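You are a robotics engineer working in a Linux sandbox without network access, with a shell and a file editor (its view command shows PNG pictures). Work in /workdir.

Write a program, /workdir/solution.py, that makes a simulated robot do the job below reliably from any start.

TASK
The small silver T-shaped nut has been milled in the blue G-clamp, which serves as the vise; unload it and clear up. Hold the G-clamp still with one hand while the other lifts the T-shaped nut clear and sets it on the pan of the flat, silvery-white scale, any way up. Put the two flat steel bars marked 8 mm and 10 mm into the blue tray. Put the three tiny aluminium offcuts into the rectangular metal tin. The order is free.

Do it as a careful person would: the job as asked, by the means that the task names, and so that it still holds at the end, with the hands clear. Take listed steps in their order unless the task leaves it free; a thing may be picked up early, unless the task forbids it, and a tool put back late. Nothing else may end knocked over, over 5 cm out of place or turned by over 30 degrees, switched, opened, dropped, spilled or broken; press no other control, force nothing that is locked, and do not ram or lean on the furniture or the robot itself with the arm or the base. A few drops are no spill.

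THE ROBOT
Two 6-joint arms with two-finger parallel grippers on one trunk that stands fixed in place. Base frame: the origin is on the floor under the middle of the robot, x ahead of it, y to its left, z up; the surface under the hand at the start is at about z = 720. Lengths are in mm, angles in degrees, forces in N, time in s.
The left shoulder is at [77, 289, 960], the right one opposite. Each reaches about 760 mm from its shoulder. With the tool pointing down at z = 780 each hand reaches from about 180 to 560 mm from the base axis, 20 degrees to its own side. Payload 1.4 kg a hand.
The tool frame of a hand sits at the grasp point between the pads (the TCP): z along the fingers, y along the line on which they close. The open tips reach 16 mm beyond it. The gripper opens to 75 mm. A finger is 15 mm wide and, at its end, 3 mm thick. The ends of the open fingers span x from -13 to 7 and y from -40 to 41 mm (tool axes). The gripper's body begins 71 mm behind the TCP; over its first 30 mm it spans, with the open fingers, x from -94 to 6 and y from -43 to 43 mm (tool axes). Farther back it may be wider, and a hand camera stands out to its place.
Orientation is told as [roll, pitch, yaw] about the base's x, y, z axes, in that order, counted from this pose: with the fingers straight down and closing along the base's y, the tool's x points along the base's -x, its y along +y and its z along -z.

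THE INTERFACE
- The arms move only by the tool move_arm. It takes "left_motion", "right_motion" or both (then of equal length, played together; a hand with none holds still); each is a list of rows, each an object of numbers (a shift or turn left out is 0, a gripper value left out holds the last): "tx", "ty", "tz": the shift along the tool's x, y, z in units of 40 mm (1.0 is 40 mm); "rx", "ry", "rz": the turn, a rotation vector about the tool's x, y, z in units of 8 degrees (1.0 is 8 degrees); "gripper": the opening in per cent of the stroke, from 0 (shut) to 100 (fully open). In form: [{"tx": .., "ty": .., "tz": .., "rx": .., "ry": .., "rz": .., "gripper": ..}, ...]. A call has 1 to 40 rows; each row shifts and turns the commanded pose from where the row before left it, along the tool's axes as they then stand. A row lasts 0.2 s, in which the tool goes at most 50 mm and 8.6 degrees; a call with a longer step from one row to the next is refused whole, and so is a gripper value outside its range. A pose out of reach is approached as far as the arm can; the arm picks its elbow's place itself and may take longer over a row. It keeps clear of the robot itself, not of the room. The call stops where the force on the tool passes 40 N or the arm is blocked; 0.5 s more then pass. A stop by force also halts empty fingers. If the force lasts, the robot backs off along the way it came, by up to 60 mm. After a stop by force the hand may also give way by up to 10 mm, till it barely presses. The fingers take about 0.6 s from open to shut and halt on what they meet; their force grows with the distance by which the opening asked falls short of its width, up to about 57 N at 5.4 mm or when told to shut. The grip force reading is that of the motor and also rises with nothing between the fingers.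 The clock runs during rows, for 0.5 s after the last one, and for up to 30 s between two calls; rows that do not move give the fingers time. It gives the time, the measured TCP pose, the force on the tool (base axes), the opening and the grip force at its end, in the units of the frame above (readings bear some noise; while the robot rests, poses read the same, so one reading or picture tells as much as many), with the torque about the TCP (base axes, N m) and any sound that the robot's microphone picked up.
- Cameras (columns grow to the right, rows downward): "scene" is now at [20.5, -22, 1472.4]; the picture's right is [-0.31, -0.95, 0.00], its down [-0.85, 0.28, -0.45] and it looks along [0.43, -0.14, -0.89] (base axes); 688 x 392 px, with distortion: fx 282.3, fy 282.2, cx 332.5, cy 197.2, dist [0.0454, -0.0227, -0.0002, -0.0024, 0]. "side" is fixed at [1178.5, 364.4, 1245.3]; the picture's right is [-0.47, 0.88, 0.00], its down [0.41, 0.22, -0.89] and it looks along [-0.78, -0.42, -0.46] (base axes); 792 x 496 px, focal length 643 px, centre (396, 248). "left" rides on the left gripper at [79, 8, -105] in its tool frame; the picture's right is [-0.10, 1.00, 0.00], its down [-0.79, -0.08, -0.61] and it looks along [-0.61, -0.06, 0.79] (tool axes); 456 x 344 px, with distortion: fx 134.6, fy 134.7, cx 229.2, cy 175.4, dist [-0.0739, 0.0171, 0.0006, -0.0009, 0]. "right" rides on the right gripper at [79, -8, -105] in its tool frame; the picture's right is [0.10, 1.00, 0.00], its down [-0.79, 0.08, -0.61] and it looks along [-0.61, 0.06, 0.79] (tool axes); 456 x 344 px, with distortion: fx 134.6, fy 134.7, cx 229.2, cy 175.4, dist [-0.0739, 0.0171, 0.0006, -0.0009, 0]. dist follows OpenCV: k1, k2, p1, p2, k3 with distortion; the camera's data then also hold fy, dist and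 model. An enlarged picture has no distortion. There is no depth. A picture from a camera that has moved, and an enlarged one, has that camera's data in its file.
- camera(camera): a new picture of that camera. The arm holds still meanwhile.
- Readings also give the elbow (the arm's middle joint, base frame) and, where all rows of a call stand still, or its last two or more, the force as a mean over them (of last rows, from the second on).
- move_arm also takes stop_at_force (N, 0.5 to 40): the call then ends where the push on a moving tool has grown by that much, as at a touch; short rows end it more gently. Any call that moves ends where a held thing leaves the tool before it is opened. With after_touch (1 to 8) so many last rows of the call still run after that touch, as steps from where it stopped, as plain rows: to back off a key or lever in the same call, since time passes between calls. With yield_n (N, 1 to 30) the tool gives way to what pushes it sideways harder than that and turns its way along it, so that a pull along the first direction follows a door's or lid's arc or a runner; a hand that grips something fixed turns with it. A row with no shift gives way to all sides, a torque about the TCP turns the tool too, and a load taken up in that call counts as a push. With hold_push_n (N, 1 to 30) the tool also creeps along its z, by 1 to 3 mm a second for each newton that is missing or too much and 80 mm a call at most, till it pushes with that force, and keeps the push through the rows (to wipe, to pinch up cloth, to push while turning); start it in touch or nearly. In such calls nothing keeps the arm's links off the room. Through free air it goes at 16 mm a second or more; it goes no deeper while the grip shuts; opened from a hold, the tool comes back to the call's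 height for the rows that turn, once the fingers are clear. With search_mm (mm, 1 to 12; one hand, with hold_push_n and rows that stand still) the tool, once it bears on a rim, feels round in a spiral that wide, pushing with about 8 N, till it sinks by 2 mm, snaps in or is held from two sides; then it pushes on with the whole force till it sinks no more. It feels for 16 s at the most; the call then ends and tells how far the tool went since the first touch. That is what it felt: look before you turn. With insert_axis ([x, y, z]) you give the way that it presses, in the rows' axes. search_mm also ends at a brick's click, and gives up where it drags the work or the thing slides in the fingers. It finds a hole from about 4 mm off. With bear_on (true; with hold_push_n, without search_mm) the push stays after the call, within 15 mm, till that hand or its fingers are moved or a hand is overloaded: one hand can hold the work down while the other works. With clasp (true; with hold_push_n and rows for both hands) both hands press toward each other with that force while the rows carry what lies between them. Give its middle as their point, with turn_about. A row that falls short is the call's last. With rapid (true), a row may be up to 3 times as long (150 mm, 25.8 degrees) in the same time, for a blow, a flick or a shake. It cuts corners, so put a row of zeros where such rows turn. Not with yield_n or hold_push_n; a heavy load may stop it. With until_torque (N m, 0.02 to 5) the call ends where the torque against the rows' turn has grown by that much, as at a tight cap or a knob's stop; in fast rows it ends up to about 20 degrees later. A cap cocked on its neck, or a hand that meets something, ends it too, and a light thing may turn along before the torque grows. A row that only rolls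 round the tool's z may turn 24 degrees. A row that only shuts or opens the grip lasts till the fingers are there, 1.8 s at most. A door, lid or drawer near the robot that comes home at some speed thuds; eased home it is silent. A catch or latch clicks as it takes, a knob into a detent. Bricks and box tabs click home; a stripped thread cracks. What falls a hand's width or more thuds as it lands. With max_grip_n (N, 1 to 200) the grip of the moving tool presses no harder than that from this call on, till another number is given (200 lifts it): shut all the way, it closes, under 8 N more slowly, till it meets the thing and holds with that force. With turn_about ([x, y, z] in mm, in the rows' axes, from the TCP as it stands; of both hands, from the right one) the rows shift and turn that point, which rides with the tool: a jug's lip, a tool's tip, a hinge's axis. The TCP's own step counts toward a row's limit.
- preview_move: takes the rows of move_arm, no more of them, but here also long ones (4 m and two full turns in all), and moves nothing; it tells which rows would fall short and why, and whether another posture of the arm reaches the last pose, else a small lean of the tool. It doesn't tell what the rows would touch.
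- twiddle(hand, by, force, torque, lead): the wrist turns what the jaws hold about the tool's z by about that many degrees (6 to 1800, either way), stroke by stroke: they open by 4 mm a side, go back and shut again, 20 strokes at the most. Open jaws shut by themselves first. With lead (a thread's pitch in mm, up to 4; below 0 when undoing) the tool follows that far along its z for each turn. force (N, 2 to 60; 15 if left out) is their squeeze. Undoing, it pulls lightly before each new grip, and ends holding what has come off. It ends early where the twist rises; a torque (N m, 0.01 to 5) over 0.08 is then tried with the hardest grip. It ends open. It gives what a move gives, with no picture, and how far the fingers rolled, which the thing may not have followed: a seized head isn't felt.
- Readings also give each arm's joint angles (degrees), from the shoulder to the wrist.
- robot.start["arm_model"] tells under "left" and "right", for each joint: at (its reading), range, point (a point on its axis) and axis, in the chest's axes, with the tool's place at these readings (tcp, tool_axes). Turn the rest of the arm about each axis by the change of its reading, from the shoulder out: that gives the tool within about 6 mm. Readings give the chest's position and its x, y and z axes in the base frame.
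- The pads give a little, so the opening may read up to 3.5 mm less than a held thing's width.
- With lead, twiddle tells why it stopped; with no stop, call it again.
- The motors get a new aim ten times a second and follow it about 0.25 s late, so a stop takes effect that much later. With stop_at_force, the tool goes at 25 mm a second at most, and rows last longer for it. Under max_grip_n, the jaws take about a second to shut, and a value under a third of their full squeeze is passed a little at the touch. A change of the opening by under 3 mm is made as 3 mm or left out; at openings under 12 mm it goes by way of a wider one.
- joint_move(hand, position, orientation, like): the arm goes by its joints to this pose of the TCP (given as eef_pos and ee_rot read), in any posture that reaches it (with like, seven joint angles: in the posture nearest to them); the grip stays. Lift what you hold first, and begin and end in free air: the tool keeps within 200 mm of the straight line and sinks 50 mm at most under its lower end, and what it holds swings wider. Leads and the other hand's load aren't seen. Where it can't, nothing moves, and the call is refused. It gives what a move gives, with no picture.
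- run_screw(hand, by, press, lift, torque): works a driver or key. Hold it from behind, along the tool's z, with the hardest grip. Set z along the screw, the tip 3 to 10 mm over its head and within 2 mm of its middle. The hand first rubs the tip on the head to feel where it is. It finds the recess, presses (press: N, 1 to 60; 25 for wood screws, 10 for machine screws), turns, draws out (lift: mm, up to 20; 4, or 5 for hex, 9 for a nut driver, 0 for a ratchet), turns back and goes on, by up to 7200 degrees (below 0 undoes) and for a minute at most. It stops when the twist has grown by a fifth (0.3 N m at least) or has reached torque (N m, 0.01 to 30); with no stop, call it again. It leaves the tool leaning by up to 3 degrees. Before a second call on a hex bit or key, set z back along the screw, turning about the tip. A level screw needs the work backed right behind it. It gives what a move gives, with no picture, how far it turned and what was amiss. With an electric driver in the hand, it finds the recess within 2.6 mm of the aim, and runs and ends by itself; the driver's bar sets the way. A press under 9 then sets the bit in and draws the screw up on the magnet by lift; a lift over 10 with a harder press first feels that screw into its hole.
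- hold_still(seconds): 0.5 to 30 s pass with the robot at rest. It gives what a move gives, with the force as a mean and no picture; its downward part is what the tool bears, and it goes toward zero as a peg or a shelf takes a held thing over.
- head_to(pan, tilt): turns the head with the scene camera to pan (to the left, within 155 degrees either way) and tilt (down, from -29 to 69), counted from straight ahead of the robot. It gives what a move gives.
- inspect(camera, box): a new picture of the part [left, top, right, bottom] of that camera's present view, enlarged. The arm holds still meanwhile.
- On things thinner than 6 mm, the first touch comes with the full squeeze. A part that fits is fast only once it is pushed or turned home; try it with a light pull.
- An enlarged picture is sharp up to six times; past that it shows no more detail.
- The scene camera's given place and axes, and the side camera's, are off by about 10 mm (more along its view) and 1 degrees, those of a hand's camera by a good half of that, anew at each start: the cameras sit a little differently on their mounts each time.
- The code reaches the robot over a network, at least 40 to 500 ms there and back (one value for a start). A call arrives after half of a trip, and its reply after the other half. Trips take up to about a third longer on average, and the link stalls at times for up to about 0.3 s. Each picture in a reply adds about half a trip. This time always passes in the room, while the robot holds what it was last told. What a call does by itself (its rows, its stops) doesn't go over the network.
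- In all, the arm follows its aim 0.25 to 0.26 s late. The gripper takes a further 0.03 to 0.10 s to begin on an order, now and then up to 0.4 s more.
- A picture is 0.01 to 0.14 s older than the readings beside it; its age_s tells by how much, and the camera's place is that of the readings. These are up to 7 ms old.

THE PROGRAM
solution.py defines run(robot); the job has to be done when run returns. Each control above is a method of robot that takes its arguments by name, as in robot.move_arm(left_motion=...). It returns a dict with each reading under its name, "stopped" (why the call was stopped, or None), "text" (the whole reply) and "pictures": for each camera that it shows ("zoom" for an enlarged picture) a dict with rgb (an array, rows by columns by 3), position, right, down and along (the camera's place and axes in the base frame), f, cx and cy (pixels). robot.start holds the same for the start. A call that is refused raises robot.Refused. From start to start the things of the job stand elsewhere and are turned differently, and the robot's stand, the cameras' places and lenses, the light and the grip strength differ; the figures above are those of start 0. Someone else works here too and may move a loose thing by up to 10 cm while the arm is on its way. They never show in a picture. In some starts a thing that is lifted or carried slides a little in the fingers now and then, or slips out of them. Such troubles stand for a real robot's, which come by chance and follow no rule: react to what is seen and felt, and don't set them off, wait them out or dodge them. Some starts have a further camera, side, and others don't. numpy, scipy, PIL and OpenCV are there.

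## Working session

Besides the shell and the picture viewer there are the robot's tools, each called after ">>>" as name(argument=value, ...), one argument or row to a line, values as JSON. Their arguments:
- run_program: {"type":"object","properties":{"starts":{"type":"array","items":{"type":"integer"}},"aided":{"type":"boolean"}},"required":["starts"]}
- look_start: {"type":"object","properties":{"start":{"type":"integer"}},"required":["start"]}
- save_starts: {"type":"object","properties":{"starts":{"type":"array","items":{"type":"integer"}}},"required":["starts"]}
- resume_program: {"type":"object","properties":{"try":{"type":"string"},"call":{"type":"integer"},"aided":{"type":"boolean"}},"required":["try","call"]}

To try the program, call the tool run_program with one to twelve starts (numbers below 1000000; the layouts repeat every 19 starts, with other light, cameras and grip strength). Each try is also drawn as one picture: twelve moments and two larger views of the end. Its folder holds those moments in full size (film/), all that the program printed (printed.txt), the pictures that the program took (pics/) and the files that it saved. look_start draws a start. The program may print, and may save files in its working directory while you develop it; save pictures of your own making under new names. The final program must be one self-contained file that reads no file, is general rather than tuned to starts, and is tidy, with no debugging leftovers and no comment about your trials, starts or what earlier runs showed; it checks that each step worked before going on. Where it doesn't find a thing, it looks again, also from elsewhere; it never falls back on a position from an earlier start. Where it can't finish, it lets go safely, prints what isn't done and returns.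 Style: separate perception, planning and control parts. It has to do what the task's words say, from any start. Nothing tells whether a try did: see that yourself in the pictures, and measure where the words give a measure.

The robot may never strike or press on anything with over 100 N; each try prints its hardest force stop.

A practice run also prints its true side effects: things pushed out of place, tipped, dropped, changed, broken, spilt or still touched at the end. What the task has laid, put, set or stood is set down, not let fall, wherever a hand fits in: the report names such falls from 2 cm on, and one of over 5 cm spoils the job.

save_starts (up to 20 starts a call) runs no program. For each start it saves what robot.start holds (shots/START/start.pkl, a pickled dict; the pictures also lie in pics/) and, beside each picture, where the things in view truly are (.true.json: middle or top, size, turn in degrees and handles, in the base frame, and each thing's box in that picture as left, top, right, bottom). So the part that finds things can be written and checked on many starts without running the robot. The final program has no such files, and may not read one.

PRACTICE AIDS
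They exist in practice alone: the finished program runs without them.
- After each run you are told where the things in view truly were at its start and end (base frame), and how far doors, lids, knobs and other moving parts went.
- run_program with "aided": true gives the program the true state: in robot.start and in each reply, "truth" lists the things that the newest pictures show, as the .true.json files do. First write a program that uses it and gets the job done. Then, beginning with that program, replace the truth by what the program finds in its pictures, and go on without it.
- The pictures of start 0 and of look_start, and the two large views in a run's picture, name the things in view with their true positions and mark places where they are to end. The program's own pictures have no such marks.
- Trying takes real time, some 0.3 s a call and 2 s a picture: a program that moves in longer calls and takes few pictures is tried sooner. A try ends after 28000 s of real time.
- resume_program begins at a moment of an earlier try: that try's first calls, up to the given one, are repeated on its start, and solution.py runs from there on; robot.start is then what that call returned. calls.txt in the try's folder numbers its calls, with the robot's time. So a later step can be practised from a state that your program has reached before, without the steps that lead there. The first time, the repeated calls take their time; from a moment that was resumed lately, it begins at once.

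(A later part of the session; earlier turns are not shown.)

```bash
cd /workdir; ls; ls src dev; wc -l src/*.py; cat src/a_geometry.py
```

```text
__pycache__
dev
lay.py
mont.py
pics
runs
shots
solution.py
src
start0
v
dev:
__pycache__
_all.py
cal0.pkl
dbg.py
ef.py
err0.pkl
err16.pkl
err8.pkl
k1.py
kin0.py
lib.py
o1.txt
o2.txt
solution_dev.py
t1.py
t10.py
t11.py
t12.py
t13.py
t14.py
t15.py
t16.py
t17.py
t18.py
t19.py
t2.py
t20.py
t21.py
t22.py
t23.py
t24.py
t25.py
t26.py
t27.py
t28.py
t29.py
t3.py
t30.py
t31.py
t32.py
t33.py
t4.py
t5.py
t6.py
t7.py
t8.py
t8.txt
t9.py

src:
a_geometry.py
b_view.py
c_belief.py
d_world.py
e_plan.py
f_control.py
g_job.py
  355 src/a_geometry.py
  133 src/b_view.py
  192 src/c_belief.py
  334 src/d_world.py
  321 src/e_plan.py
  128 src/f_control.py
  381 src/g_job.py
 1844 total
"""Unload the G-clamp and clear up the bench.

The file has five parts: geometry and models, perception, planning, control and the job.
Lengths are in mm and angles in radians unless a name says otherwise; a pose is a 4 x 4
matrix in the base frame.
"""

import itertools
from collections import Counter, namedtuple
from functools import partial

import cv2
import numpy as np
from numpy import degrees, radians
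from numpy.linalg import inv as inverse
from scipy.spatial import cKDTree
from scipy.spatial.transform import Rotation

# ======================================================================================
# Geometry and models
# ======================================================================================

BENCH = 720.0
HANDS = ("left", "right")
X, Y, Z = np.eye(3)
DOWN = np.diag([-1.0, 1.0, -1.0])


def unit(v):
    return v / np.maximum(np.linalg.norm(v, axis=-1, keepdims=True), 1e-9)


def rot(vector):
    vector = np.asarray(vector, float)
    return Rotation.from_rotvec(vector.reshape(-1, 3)).as_matrix().reshape(*vector.shape, 3)


def about(axis, angle):
    return rot(np.multiply.outer(angle, axis))


def rotvec(matrix):
    return Rotation.from_matrix(matrix).as_rotvec()


def vectors(*parts):
    return np.stack(np.broadcast_arrays(*parts), -1)


def pose(position=(0, 0, 0), axes=np.eye(3)):
    result = np.zeros(np.broadcast_shapes(np.shape(position)[:-1], axes.shape[:-2]) + (4, 4))
    result[..., :3, :3], result[..., :3, 3], result[..., 3, 3] = axes, position, 1
    return result


def twist(six):
    """The pose of a shift and a rotation vector."""
    return pose(six[:3], rot(six[3:]))


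def apply(frame, points):
    """A point or a list of points, taken from one frame (or from each of many) to the base."""
    origin = frame[..., None, :3, 3] if np.ndim(points) > 1 else frame[..., :3, 3]
    return np.asarray(points, float) @ frame[..., :3, :3].swapaxes(-1, -2) + origin


def raised(frame, height):
    return pose(frame[..., :3, 3] + np.multiply.outer(height, Z), frame[..., :3, :3])


def blend(start, end, share):
    step = np.multiply.outer(share, end[:3, 3] - start[:3, 3])
    return pose(start[:3, 3] + step, start[:3, :3] @ about(rotvec(start[:3, :3].T @ end[:3, :3]), share))


def apart(first, second):
    """The distance and the angle between two poses."""
    cosine = (np.trace(first[:3, :3].T @ second[:3, :3]) - 1) / 2
    return np.linalg.norm(first[:3, 3] - second[:3, 3]), np.arccos(np.clip(cosine, -1, 1))


def wrap(angle):
    return (angle + np.pi) % (2 * np.pi) - np.pi


def attitude(heading, lean=0.0, roll=0.0):
    """Tool axes: the fingers slant towards the heading by lean and to its left by roll."""
    return about(Z, heading) @ about(X, roll) @ about(-Y, lean) @ DOWN


class Kinematics:
    """One arm. Its joints are azimuth, shoulder, elbow, wrist pitch, wrist yaw and roll."""

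    OFFSETS = np.array([[0, 0, 0], [20, 0, 0], [0, 0, 264], [-60, 0, 245], [0, 0, 74], [0, 0, 0]], float)
    AXES = np.array([Z, Y, Y, Y, -X, Z])
    TCP = np.array([44.0, 0.0, 166.3])
    LOW = radians([-140, -85, 30, -85, -80, -114])
    HIGH = radians([140, 114, 170, 85, 80, 114])

    def __init__(self, chest, hand):
        self.side = 1 if hand == "left" else -1
        self.root = np.add(chest, [60, 300 * self.side, 0])

    def links(self, joints):
        """The pose of each link at its joint, and of the tool."""
        steps = pose(self.OFFSETS, rot(np.asarray(joints)[..., None] * self.AXES))
        frames = [pose(self.root)]
        for index in range(6):
            frames.append(frames[-1] @ steps[..., index, :, :])
        return frames[1:] + [frames[-1] @ pose(self.TCP)]

    def forward(self, joints):
        return self.links(joints)[-1]

    def solve(self, tool):
        """The joint angles for a tool pose, and by how far the arm falls short of it with its elbow still bent."""
        x, y, z = np.moveaxis(apply(tool, -self.TCP) - self.root, -1, 0)
        azimuth = np.arctan2(y, x)
        local = about(-Z, azimuth) @ tool[..., :3, :3]
        pitch = np.arctan2(local[..., 0, 2], local[..., 2, 2])
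        out = np.hypot(x, y) - self.OFFSETS[1, 0] - self.OFFSETS[4, 2] * np.sin(pitch)
        up = z - self.OFFSETS[4, 2] * np.cos(pitch)
        upper, fore, span = self.OFFSETS[2, 2], np.linalg.norm(self.OFFSETS[3]), np.hypot(out, up)
        straight = np.arctan2(-self.OFFSETS[3, 0], self.OFFSETS[3, 2])
        longest = abs(upper + fore * np.exp(1j * (self.LOW[2] - straight)))
        bend = np.arccos(np.maximum((np.minimum(span, longest) ** 2 - upper ** 2 - fore ** 2) / (2 * upper * fore), -1))
        shoulder = np.arctan2(out, up) - np.arctan2(fore * np.sin(bend), upper + fore * np.cos(bend))
        elbow = bend + straight
        yaw, roll = np.arcsin(np.clip(local[..., 1, 2], -1, 1)), np.arctan2(local[..., 1, 0], local[..., 1, 1])
        return vectors(azimuth, shoulder, elbow, wrap(pitch - shoulder - elbow), yaw, roll), span - longest

    def margin(self, tool):
        """How far the joints stay from their limits at a pose; below zero where it is out of reach."""
        joints, short = self.solve(tool)
        return np.minimum(joints - self.LOW, self.HIGH - joints).min(-1) - np.maximum(short, 0) / 100


def cuboid(xs, ys, zs):
    return np.array(list(itertools.product(xs, ys, zs)), float)


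def finger_points(sections, front):
    """Points on both faces of one finger, whose pad lies in the plane y = 0."""
    points = []
    for z in (16, 12, 8, 4, 0, -5, -10, -16, -23, -31, -40, -50, -62):
        rear, thick = (np.interp(-z, -sections[:, 0], sections[:, k]) for k in (1, 2))
        points += itertools.product(np.linspace(rear, front, 4 if z > 0 else 6), (0, thick), (z,))
    return np.array(points)


class Gripper:
    """The hand's shape in its tool frame."""

    STROKE = 75.0
    FRONT = 7.0
    # Sections of a finger from the tip on: z, its rear x and its thickness.
    SECTIONS = np.array([[16, -5, 3], [0, -19, 5.5], [-10, -28, 7], [-20, -38, 11], [-30, -48, 15],
                         [-40, -62, 19], [-50, -94, 26], [-66, -94, 28]], float)
    FINGER = finger_points(SECTIONS, FRONT)
    PAD = np.array([(x, 0, z) for x in np.arange(-40, 7.1, 1.0) for z in np.arange(-24, 16.1, 1.0)
                    if x > -5 - 0.87 * (16 - z)])
    CASING = [cuboid((-96, 8), (-43, 43), (-85, -60)), cuboid((-94, -15), (-27, 27), (-140, -85))]
    # Balls (x, y, z, radius) that cover the carriage, the motor, the camera and its stalk.
    BALLS = np.array([(x, y, -74, 17) for x in (-82, -56, -31, -6) for y in (-29, 0, 29)]
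                     + [(-44, 0, z, 32) for z in (-105, -135, -166)]
                     + [(x, 0, -121, 9) for x in (5, 25, 45, 62)] + [(87, y, -119, 16) for y in (-8, 8)], float)

    @classmethod
    def fingers(cls, opening):
        """Points on both fingers, for one opening or for each of many."""
        one = cls.FINGER + np.multiply.outer(np.divide(opening, 2), Y)[..., None, :]
        return np.concatenate([one, one * [1, -1, 1]], -2)

    @classmethod
    def hulls(cls, opening):
        """The hand as convex pieces, each given by its corners."""
        pieces = list(cls.CASING)
        for side in (-1, 1):
            rings = [cuboid((rear, cls.FRONT), (side * opening / 2, side * (opening / 2 + thick)), (z,))
                     for z, rear, thick in cls.SECTIONS]
            pieces += [np.concatenate(pair) for pair in zip(rings, rings[1:])]
        return pieces


Block = namedtuple("Block", "length width height corner wall", defaults=(0.0, 0.0))
Rod = namedtuple("Rod", "start end radius rise")
Edges = namedtuple("Edges", "point tangent faces radius line")


def rounded_rectangle(length, width, corner, z, centre=(0, 0)):
    """The straight pieces of an outline, anticlockwise, as pairs of end points."""
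    arc = np.linspace(0, np.pi / 2, 4 if corner else 1)
    points = []
    for quarter, (sx, sy) in enumerate([(1, 1), (-1, 1), (-1, -1), (1, -1)]):
        for angle in arc + quarter * np.pi / 2:
            points.append([centre[0] + sx * (length / 2 - corner) + corner * np.cos(angle),
                           centre[1] + sy * (width / 2 - corner) + corner * np.sin(angle), z])
    points = np.array(points)
    return [(a, b) for a, b in zip(points, np.roll(points, -1, 0)) if np.linalg.norm(b - a) > 0.5]


def outward(start, end):
    return unit(np.cross(end - start, Z))


def top_lines(*outline, **where):
    return [(a, b, Z, Z) for a, b in rounded_rectangle(*outline, **where)]


def prism_lines(length, profile):
    """The creases of a prism along x with an anticlockwise (y, z) profile, each with its faces' normals."""
    corners, back = np.insert(np.array(profile, float), 0, length / 2, 1), length * X
    ahead = np.roll(corners, -1, 0)
    faces = unit(np.cross(ahead - corners, X))
    lines = []
    for a, b, face, before in zip(corners, ahead, faces, np.roll(faces, 1, 0)):
        lines += [(a, b, face, X), (a - back, b - back, face, -X), (a, a - back, face, before)]
    return lines


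def sample_edges(lines, rods, spacing):
    """Points along creases and along both outlines of round rods."""
    strands = [(a, b, (first, second), np.zeros(3)) for a, b, first, second in lines]
    for rod in rods:
        radius = np.array([rod.radius, rod.radius, rod.rise])
        strands += [(rod.start, rod.end, (Z, Z), radius), (rod.end, rod.start, (Z, Z), radius)]
    rows = []
    for index, (a, b, faces, radius) in enumerate(strands):
        count = max(1, round(np.linalg.norm(b - a) / spacing))
        rows += [(a + (b - a) * (k + 0.5) / count, unit(b - a), faces, radius, index) for k in range(count)]
    return Edges(*map(np.array, zip(*rows)))


class Shape:
    """A kind of part in its own frame, whose origin lies in the middle of its foot."""

    def __init__(self, name, size, slack, outline, lines=(), blocks=(), rods=(), rest=pose(), floor=None,
                 blur=0.35, period=np.pi, blank=0, lettering=()):
        self.name, self.size, self.slack = name, np.array(size, float), np.array(slack, float)
        self.blocks, self.rods, self.rest, self.floor = blocks, rods, rest, floor
        self.blur, self.period, self.blank, self.lettering = blur, period, blank, np.array(lettering, float)
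        self.radius = np.hypot(*size[:2]) / 2
        self.spacing = spacing = 2.5 if self.radius < 50 else 5.0
        self.edges = sample_edges(lines, rods, spacing)
        self.outline = sample_edges(outline, (), 1.5 * spacing)

    def distance(self, points):
        """The signed distance of points from the part."""
        points, result = apply(inverse(self.rest), points), np.full(points.shape[:-1], np.inf)
        for block in self.blocks:
            over = np.abs(points[..., :2]) - [block.length / 2 - block.corner, block.width / 2 - block.corner]
            flat = np.linalg.norm(np.maximum(over, 0), axis=-1) + np.minimum(over.max(-1), 0) - block.corner
            if block.wall:
                flat = np.abs(flat + block.wall / 2) - block.wall / 2
            result = np.minimum(result, self.joined(flat, np.abs(points[..., 2] - block.height / 2) - block.height / 2))
        for rod in self.rods:
            half, offset = (rod.end - rod.start) / 2, points - (rod.start + rod.end) / 2
            along = offset @ unit(half)
            across = (offset - along[..., None] * unit(half)) * [1, 1, rod.radius / rod.rise]
            radial = np.linalg.norm(across, axis=-1) - rod.radius
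            result = np.minimum(result, self.joined(radial, np.abs(along) - np.linalg.norm(half)))
        return result

    @staticmethod
    def joined(first, second):
        return np.hypot(np.maximum(first, 0), np.maximum(second, 0)) + np.minimum(np.maximum(first, second), 0)


def block_shape(name, size, slack, **looks):
    length, width, height = size
    lines = prism_lines(length, [(-width / 2, 0), (width / 2, 0), (width / 2, height), (-width / 2, height)])
    return Shape(name, size, slack, top_lines(length, width, 0, height), lines, [Block(*size)], **looks)


def box_shape(name, size, corner, inset):
    """An open box whose visible rim and foot lie inset from its nominal size."""
    length, width, height = size
    rim = top_lines(length - inset, width - inset, corner, height - 0.3)
    foot = [(a, b, outward(a, b), outward(a, b)) for a, b in rounded_rectangle(length - 1, width - 1, corner, 2.0)]
    return Shape(name, size, (0.7, 0.7, 0.5), rim, rim + foot, [Block(*size, corner, 3.5)], floor=4.0, blur=0.6)


def nut_shape(turn):
    """The nut, come to rest after a turn from upright."""
    half = [(11, 0), (11, 9), (6.25, 9), (6.25, 18)]
    lines = prism_lines(26, half + [(-y, z) for y, z in half[::-1]]) + top_lines(11, 11, 5.5, 18)
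    lines += [(a, b, -Z, -Z) for a, b in rounded_rectangle(11, 11, 5.5, 0)]
    corners = np.array([line[0] for line in lines]) @ turn.T
    low, size = corners.min(0), np.ptp(corners, axis=0)
    rest = pose(-low - size * [0.5, 0.5, 0], turn)
    lines = [(apply(rest, a), apply(rest, b), turn @ first, turn @ second) for a, b, first, second in lines]
    top = [line for line in lines if min(line[0][2], line[1][2]) > size[2] - 8 and abs(unit(line[1] - line[0])[2]) < 0.7]
    return Shape("nut", size, (0.2, 0.2, 0.2), top, lines, [Block(26, 22, 9), Block(26, 12.5, 18)], rest=rest,
                 period=np.pi if abs(turn[2, 2]) > 0.99 else 2 * np.pi, blank=1)


def scale_shape():
    top = top_lines(169, 219, 22, 17.7) + top_lines(60, 24, 0, 18, centre=(0, -88))
    lines = top + top_lines(18.6, 18.6, 9.3, 21, centre=(55, -87))
    return Shape("scale", (170, 220, 18), (0.7, 0.7, 0.5), top, lines, [Block(170, 220, 18, 22)], floor=18.0,
                 blur=0.7, period=2 * np.pi)


def clamp_centre_line():
    """The middle of the clamp's frame, from the screw's boss round to the anvil."""
    arc = np.linspace(0, np.pi / 2, 5)
    near = [(-9.5 - 28 * np.cos(a), 11 + 28 * np.sin(a), 11) for a in arc]
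    far = [(58.5 + 28 * np.sin(a), 11 + 28 * np.cos(a), 11) for a in arc]
    return np.array([(-38.5, -12, 13.5)] + near + far + [(85, -19, 14)])


def clamp_shape():
    def on_screw(start, end, radius):
        return Rod(np.array([start, *SCREW_AXIS]), np.array([end, *SCREW_AXIS]), radius, radius)

    line = clamp_centre_line()
    frame = [Rod(a, b, 10.7, 8.5) for a, b in zip(line, line[1:])]
    rib = [Rod(rod.start + 9 * Z, rod.end + 9 * Z, 2.0, 2.0) for rod in frame]
    screw = [on_screw(-50.5, -27, 11.5), on_screw(71.5, 84.5, 10.5), on_screw(-27, 11, 5.8),
             on_screw(-84, -50.5, 5.8), on_screw(17, 21.5, 10.7),
             Rod(np.array([-94.5, -50, 19.5]), np.array([-94.5, 11, 13]), 3.3, 3.3)]
    outline = []
    for rod, side in itertools.product(frame + screw[2:4], (-1, 1)):
        shift = side * rod.radius * outward(rod.start, rod.end)
        outline.append((*[np.append((end + shift)[:2], 12.0) for end in (rod.start, rod.end)], Z, Z))
    return Shape("clamp", (194, 99, 27), (0.7, 0.5, 0.7), outline, rods=frame + rib + screw,
                 blur=0.8, period=2 * np.pi)


def fingertips_shape():
    """The outline of the open fingers' ends as the hand's camera sees it."""
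    lines, half = [], Gripper.STROKE / 2
    for side in (-1, 1):
        outer = [(7, side * (half + thick), z) for z, thick in [(-22, 11.8), (-10.5, 7.1), (16, 2.7)]]
        chain = np.array(outer + [(x, side * half, z) for x, z in [(7, 16), (-4.5, 16), (-18.5, 0)]])
        lines += [(a, b, X, X) for a, b in zip(chain, chain[1:])]
    return Shape("fingertips", (1, 1, 1), (0, 0, 0), lines, lines, blur=0.25)


SCREW_AXIS = (-21.0, 16.0)
TRAY = box_shape("tray", (160, 110, 30), 8, 0.8)
TIN = box_shape("tin", (150, 100, 50), 8, 1.5)
SCALE, CLAMP, FINGERTIPS = scale_shape(), clamp_shape(), fingertips_shape()

# Each small part in every way in which it can come to rest, the usual one first.
OFFCUT = (block_shape("offcut", (23.5, 19.5, 12), (2.5, 1.5, 0.3), blank=15),
          block_shape("offcut", (21.5, 12, 21.5), (3, 0.3, 3), blank=15))
BAR = (block_shape("bar", (70, 35, 9), (0.4, 0.4, 1.0), blank=8, lettering=vectors(np.arange(-16, 17, 4), 0, 9)),)
NUT = tuple(map(nut_shape, rot(radians([0 * X, -90 * X, -118 * X, 180 * X, 90 * Y]))))

# Where each kind of part belongs: the spots in its holder, and how far it may be set off them.
Goal = namedtuple("Goal", "shapes count holder spots leeway")
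GOALS = (Goal(OFFCUT, 3, TIN, ((-42, 0), (0, 0), (42, 0)), (14, 18)),
         Goal(BAR, 2, TRAY, ((-36, 0), (36, 0)), (16, 16)),
         Goal(NUT, 1, SCALE, ((0, 18),), (48, 45)))
```

```bash
cd /workdir; cat src/b*.py src/c_belief.py
```

```text
# ======================================================================================
# Perception
# ======================================================================================

BINS = 12


def direction_bin(tangent):
    return np.round(np.arctan2(tangent[..., 1], tangent[..., 0]) / np.pi * BINS).astype(int) % BINS


def sample(image, points):
    """Bilinear values of an image at a list of (column, row) points."""
    points = np.asarray(points, np.float32).reshape(-1, 2)
    padded = np.pad(points, ((0, 1024 - len(points) % 1024), (0, 0))).reshape(-1, 1024, 2)
    values = cv2.remap(image, padded, None, cv2.INTER_LINEAR, borderMode=cv2.BORDER_REPLICATE)
    return values.reshape(-1, *image.shape[2:])[:len(points)]


def find_edgels(rgb):
    """The sharp edges of a picture: sub-pixel points, their tangents and their strengths."""
    level = np.sqrt(rgb.astype(np.float32) + 15)
    smooth = cv2.GaussianBlur(level, (0, 0), 0.9)
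    gx, gy = (cv2.Scharr(smooth, cv2.CV_32F, dx, 1 - dx) / 32 for dx in (1, 0))
    xx, xy, yy = (gx * gx).mean(2), (gx * gy).mean(2), (gy * gy).mean(2)
    angle = 0.5 * np.arctan2(2 * xy, xx - yy)
    strength = np.sqrt((xx + yy + np.hypot(xx - yy, 2 * xy)) / 2)
    grain = max(np.percentile(strength[(rgb.max(2) < 250)], 35), 0.008)
    scaled = np.minimum(strength / grain * 50, 30000)
    dx, dy = ((scaled * part(angle)).astype(np.int16) for part in (np.cos, np.sin))
    rows, columns = np.nonzero(cv2.Canny(dx, dy, 50 * 2.8, 50 * 5.5, L2gradient=True)[2:-2, 2:-2])
    rows, columns = rows + 2, columns + 2
    points = np.stack([columns, rows], 1).astype(float)
    normal = np.stack([np.cos(angle[rows, columns]), np.sin(angle[rows, columns])], 1)
    far_back, back, peak, ahead, far_ahead = (sample(strength, points + k * normal) for k in (-4, -1, 0, 1, 4))
    offset = np.clip(0.5 * (back - ahead) / np.minimum(back - 2 * peak + ahead, -1e-6), -0.7, 0.7)
    sharp = peak - np.minimum(far_back, far_ahead) > np.maximum(0.5 * peak, 2 * grain)
    return (points + offset[:, None] * normal)[sharp], (normal[:, ::-1] * [1, -1])[sharp], peak[sharp]


def distance_maps(points, tangents, shape):
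    """For each direction, the distance of every cell from the nearest edgel that runs that way."""
    cells = np.round(points).astype(int)
    inside = (cells >= 0).all(1) & (cells < shape[::-1]).all(1)
    maps = []
    for angle in np.arange(BINS) * np.pi / BINS:
        chosen = inside & (np.abs(tangents @ [np.cos(angle), np.sin(angle)]) > np.cos(radians(13)))
        blank = np.ones(shape, np.uint8)
        blank[cells[chosen, 1], cells[chosen, 0]] = 0
        maps.append(np.minimum(cv2.distanceTransform(blank, cv2.DIST_L2, 5), 1e3))
    return np.array(maps)


class View:
    """One picture with its lens, the camera pose given with it, and its edges."""

    DIRECTION_WEIGHT = 4.0

    def __init__(self, picture, camera):
        self.camera, self.rgb = camera, picture["rgb"]
        axes = np.array([picture["right"], picture["down"], picture["along"]]).T
        self.given = pose(picture["position"], Rotation.from_matrix(axes).as_matrix())
        self.focal = np.array([picture["f"], picture.get("fy", picture["f"])])
        self.centre = np.array([picture["cx"], picture["cy"]])
        self.distortion = np.array(picture.get("dist", np.zeros(5)), float)
        self.size = np.array(self.rgb.shape[1::-1])
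        self.blocked = np.zeros(self.rgb.shape[:2], np.uint8)
        self.points, self.tangents, self.strengths = find_edgels(self.rgb)
        self.tree = cKDTree(self.keys(self.points, self.tangents))
        self.maps = None

    def keys(self, points, tangents):
        doubled = np.stack([tangents[:, 0] ** 2 - tangents[:, 1] ** 2, 2 * tangents[:, 0] * tangents[:, 1]], 1)
        return np.hstack([points, self.DIRECTION_WEIGHT * doubled])

    def pixels(self, points):
        """Where points given in the camera's frame appear."""
        flat = points[..., :2] / np.maximum(points[..., 2:], 1.0)
        x, y = flat[..., 0], flat[..., 1]
        k1, k2, p1, p2, k3 = self.distortion
        r2 = np.minimum(x * x + y * y, 4.5 if k2 > 0 else 2.2)
        radial = 1 + r2 * (k1 + r2 * (k2 + r2 * k3))
        bent = [x * radial + 2 * p1 * x * y + p2 * (r2 + 2 * x * x), y * radial + p1 * (r2 + 2 * y * y) + 2 * p2 * x * y]
        return np.stack(bent, -1) * self.focal + self.centre

    def rays(self, pixels):
        """The directions of pixels in the camera's frame."""
        rays = np.column_stack([(pixels - self.centre) / self.focal, np.ones(len(pixels))])
        for _ in range(8 if self.distortion.any() else 0):
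            rays[:, :2] += (pixels - self.pixels(rays)) / self.focal
        return rays

    def shows(self, points):
        """Which points, given in the camera's frame, lie in the picture and clear of the robot."""
        pixels = self.pixels(points)
        inside = (points[:, 2] > 15) & (pixels > 3).all(1) & (pixels < self.size - 4).all(1)
        cells = np.clip(pixels, 0, self.size - 1).astype(int)
        return inside & (self.blocked[cells[:, 1], cells[:, 0]] == 0)

    def box(self, centre, zoom):
        """The part of the picture round a pixel that gives this enlargement."""
        half = self.size / zoom / 2
        centre = np.clip(centre, half, self.size - half)
        return [int(round(value)) for value in (*(centre - half), *(centre + half))]

    def block(self, hulls):
        """Mark convex bodies, given in the camera's frame, as hiding what lies behind them."""
        for corners in hulls:
            corners = corners[corners[:, 2] > 5]
            if len(corners) > 2:
                pixels = np.clip(self.pixels(corners), -2e4, 2e4).astype(np.int32)
                cv2.fillConvexPoly(self.blocked, cv2.convexHull(pixels), 1)
        reach = 2 * round(1.5 + self.focal[0] / 90) + 1
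        self.blocked = cv2.dilate(self.blocked, cv2.getStructuringElement(cv2.MORPH_ELLIPSE, (reach, reach)))

    def edge_distance(self, pixels, bins):
        if self.maps is None:
            self.maps = distance_maps(self.points, self.tangents, self.rgb.shape[:2])
        cells = np.clip(np.round(pixels), 0, self.size - 1).astype(np.int32)
        return self.maps[bins, cells[..., 1], cells[..., 0]]

    def nearest_edges(self, pixels, tangents):
        """For each model point: the offset of the nearest like edgel across the edge, and its distance."""
        if not len(self.points):
            return np.zeros(len(pixels)), np.full(len(pixels), 1e3)
        _, index = self.tree.query(self.keys(pixels, tangents))
        gap = self.points[index] - pixels
        across = gap[:, 0] * tangents[:, 1] - gap[:, 1] * tangents[:, 0]
        along = np.maximum(np.abs((gap * tangents).sum(1)) - 1, 0)
        parallel = np.abs((self.tangents[index] * tangents).sum(1)) > np.cos(radians(22))
        return across, np.where(parallel, np.hypot(across, along), 1e3)


class Thing:
    """A part that has been found. Its share of the belief is x, y, yaw and its three sizes."""

    def __init__(self, shape, slot, level=BENCH):
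        self.shape, self.slot, self.level, self.stowed = shape, slot, level, False

    def frame(self, mean):
        x, y, yaw = mean[self.slot[:3]]
        return pose((x, y, self.level), about(Z, yaw))

    def stretch(self, mean):
        return mean[self.slot[3:]] / self.shape.size

    def points(self, mean, local):
        return apply(self.frame(mean), local * self.stretch(mean))

    def distance(self, mean, points, within):
        """The signed distance of points from the part, capped at within."""
        local = apply(inverse(self.frame(mean)), points) / self.stretch(mean)
        near = (np.abs(local) < self.shape.size * [0.5, 0.5, 1] + within + 2).all(-1)
        result = np.full(points.shape[:-1], float(within))
        result[near] = np.minimum(self.shape.distance(local[near]), within)
        return result

    def outside(self, mean, spots):
        """How far points on the bench lie outside the rectangle that the part covers."""
        local = apply(inverse(self.frame(mean)), np.insert(spots[..., :2], 2, 0, -1))
        over = np.abs(local[..., :2]) - mean[self.slot[3:5]] / 2
        return Shape.joined(over[..., 0], over[..., 1])


class Trace:
    """The model edges that one view should show, and where they fall in it."""

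    def __init__(self, view, things, occluders, mean, locate):
        self.view, self.things, self.locate = view, things, locate
        camera = locate(mean, view)
        self.local, columns = [], []
        for index, thing in enumerate(things):
            edges = thing.shape.edges
            sight = unit(apply(inverse(thing.frame(mean)), camera[:3, 3]) - edges.point)
            side = edges.radius * unit(np.cross(edges.tangent, sight))
            local = edges.point + edges.radius * unit(side)
            seen = np.einsum("nfk,nk->nf", edges.faces, sight).max(1) > 0.08
            seen &= view.shows(apply(inverse(camera), thing.points(mean, local)))
            seen[seen] = ~self.hidden(thing.points(mean, local[seen]), camera[:3, 3], occluders, mean)
            self.local.append(local[seen])
            here, ahead = (apply(inverse(camera), thing.points(mean, local[seen] + k * edges.tangent[seen]))
                           for k in (0, 1))
            step = view.pixels(ahead) - view.pixels(here)
            columns.append((np.full(len(step), index), 1000 * index + edges.line[seen], unit(step),
                            np.minimum(np.linalg.norm(step, axis=1) * thing.shape.spacing / 3, 1),
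                            thing.shape.blur * view.focal[0] / np.linalg.norm(here, axis=1),
                            np.abs(edges.tangent[seen]).argmax(1)))
        self.owner, self.line, self.tangent, self.share, self.blur, self.axis = map(np.concatenate, zip(*columns))

    @staticmethod
    def hidden(points, eye, occluders, mean):
        path = points[:, None] + unit(eye - points)[:, None] * np.arange(3, 120, 2.0)[:, None]
        low = (path[..., 2] < BENCH + 55) & (np.linalg.norm(path - eye, axis=-1) > 10)
        inside = np.zeros(low.shape, bool)
        for thing in occluders:
            inside[low] |= thing.distance(mean, path[low], 0) < -0.9
        return inside.any(1)

    def pixels(self, mean):
        points = np.concatenate([thing.points(mean, local) for thing, local in zip(self.things, self.local)])
        return self.view.pixels(apply(inverse(self.locate(mean, self.view)), points))

    def slopes(self, mean, active):
        base, nudges = self.pixels(mean), 1e-5 * np.eye(len(mean))[active]
        return np.stack([(self.pixels(mean + nudge) - base) / 1e-5 for nudge in nudges], -1)

    def measure(self, mean, slack):
        """Offsets across the edges, their weights, and how surely each edge point was found."""
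        across, distance = self.view.nearest_edges(self.pixels(mean), self.tangent)
        tolerance = np.hypot(0.9, self.blur)
        trust = self.share * np.exp(-0.5 * (distance / np.maximum(tolerance, slack)) ** 2)
        alike = np.bincount(self.line, trust)[self.line]
        variance = 0.5 + slack ** 2 + alike * (0.04 + 0.5 * self.blur ** 2)
        return across, trust / variance, self.share * (distance < 1.5 * tolerance)

    def unexplained(self, mean):
        """Which of the view's edgels lie off all model edges."""
        if not len(self.owner):
            return np.ones(len(self.view.points), bool)
        pixels = self.pixels(mean)
        distance, index = cKDTree(pixels).query(self.view.points, 3)
        index = np.minimum(index, len(pixels) - 1)
        across = np.abs(((self.view.points[:, None] - pixels[index]) * self.tangent[index, ::-1] * [1, -1]).sum(-1))
        return ~((across < 2 + 3 * self.blur[index]) & (distance < 3 + 6 * self.blur[index])).any(1)


Fit = namedtuple("Fit", "mean covariance support extent")


class Belief:
    """A Gaussian belief over the poses of the parts and the errors of the cameras and arms."""

    def __init__(self):
        self.mean, self.covariance = np.zeros(0), np.zeros((0, 0))
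        self.random = np.random.default_rng(0)

    def add(self, mean, deviation):
        slot = len(self.mean) + np.arange(len(deviation))
        self.mean = np.append(self.mean, np.zeros(len(slot)))
        self.covariance = np.pad(self.covariance, (0, len(slot)))
        self.reset(slot, mean, deviation)
        return slot

    def tie(self, slot, value, sources):
        """Make new entries share the errors of the older ones from which they were worked out."""
        slopes = np.array([value(self.mean + nudge) - value(self.mean) for nudge in 1e-5 * np.eye(len(self.mean))[sources]])
        mixing = np.eye(len(self.mean))
        mixing[np.ix_(slot, sources)] = slopes.T / 1e-5
        self.covariance = mixing @ self.covariance @ mixing.T

    def truncate(self, size):
        self.mean, self.covariance = self.mean[:size], self.covariance[:size, :size]

    def fade(self, slot, kept, deviation):
        """Let part of what is known of a wandering error lapse."""
        self.mean[slot] *= kept
        self.covariance[slot] *= kept
        self.covariance[:, slot] *= kept
        self.loosen(slot, np.sqrt(1 - kept ** 2) * deviation)

    def reset(self, slot, mean, deviation):
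        self.mean[slot] = mean
        self.covariance[slot] = self.covariance[:, slot] = 0
        self.loosen(slot, deviation)

    def loosen(self, slot, deviation):
        self.covariance[slot, slot] += np.square(deviation)

    def adopt(self, fit):
        self.mean, self.covariance = fit.mean, fit.covariance

    def fit(self, views, things, occluders, locate, camera_slots, search=True):
        """Align the things' edges with the pictures; the belief itself stays as it is."""
        active = np.concatenate([camera_slots] + [thing.slot for thing in things]).astype(int)
        prior, mean = self.covariance[np.ix_(active, active)], self.mean.copy()
        traces = [Trace(view, things, occluders, mean, locate) for view in views if things]
        if search and sum(len(trace.owner) for trace in traces):
            mean[active] += self.search(traces, active, prior)
            traces = [Trace(view, things, occluders, mean, locate) for view in views]
        traces = [trace for trace in traces if len(trace.owner)]
        if not traces:
            return Fit(mean, self.covariance, dict.fromkeys(things, 0.0), dict.fromkeys(things, 0.0))
        normal = np.concatenate([trace.tangent[:, ::-1] * [1, -1] for trace in traces])
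        slopes = np.einsum("nk,nkm->nm", normal, np.concatenate([trace.slopes(mean, active) for trace in traces]))
        for slack in (3.0, 2.5, 2.0, 1.5, 1.0, 0.5, 0.0, 0.0):
            across, weight, found = map(np.concatenate, zip(*[trace.measure(mean, slack) for trace in traces]))
            information = slopes.T @ (slopes * weight[:, None])
            pull = slopes.T @ (weight * across) + information @ (mean - self.mean)[active]
            gain = self.covariance[:, active] @ inverse(np.eye(len(active)) + information @ prior)
            mean = self.mean + gain @ pull
        covariance = self.covariance - gain @ information @ self.covariance[active]
        owner, share = (np.concatenate([getattr(trace, name) for trace in traces]) for name in ("owner", "share"))
        extent = np.bincount(owner, share, len(things))
        support = np.bincount(owner, found, len(things)) / np.maximum(extent, 1e-6)
        return Fit(mean, (covariance + covariance.T) / 2, dict(zip(things, support)), dict(zip(things, extent)))

    def search(self, traces, active, prior):
        """A coarse-to-fine random search along the belief's widest directions."""
        values, axes = np.linalg.eigh(prior)
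        root = axes * np.sqrt(np.maximum(values, 0))
        stride = 1 + sum(len(trace.owner) for trace in traces) // 400
        traces = [trace for trace in traces if len(trace.owner)]
        motions = [trace.slopes(self.mean, active)[::stride] @ root for trace in traces]
        stacked = np.concatenate(motions).reshape(-1, len(active))
        _, spread, modes = np.linalg.svd(stacked / np.sqrt(len(stacked) / 2), full_matrices=False)
        modes, spread = modes[spread > 0.7], spread[spread > 0.7]
        if not len(spread):
            return np.zeros(len(active))
        motions = [(motion @ modes.T).astype(np.float32) for motion in motions]
        pixels = [trace.pixels(self.mean)[::stride] for trace in traces]
        count = int(np.clip(150 * spread[0], 400, 4000))
        trials = self.random.normal(0, 1.2, (count, len(spread)))
        trials[0] = 0
        for reach in np.geomspace(max(spread[0] / 4, 2.5), 1.3, 4 + int(spread[0] > 8) * 3):
            score = -0.5 * np.square(trials).sum(1)
            for trace, base, motion in zip(traces, pixels, motions):
                moved = base + (trials @ motion.reshape(-1, len(spread)).T).reshape(len(trials), -1, 2)
                distance = trace.view.edge_distance(moved, direction_bin(trace.tangent[::stride]))
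                score += 0.6 * np.exp(-0.5 * np.square(distance / reach)) @ trace.share[::stride]
            best = trials[np.argsort(-score)[:count // 25]]
            jitter = self.random.normal(0, np.minimum(0.5, 0.6 * reach / spread), (14 * len(best), len(spread)))
            trials = np.concatenate([best, np.repeat(best, 14, 0) + jitter])
        return root @ modes.T @ trials[0]
```

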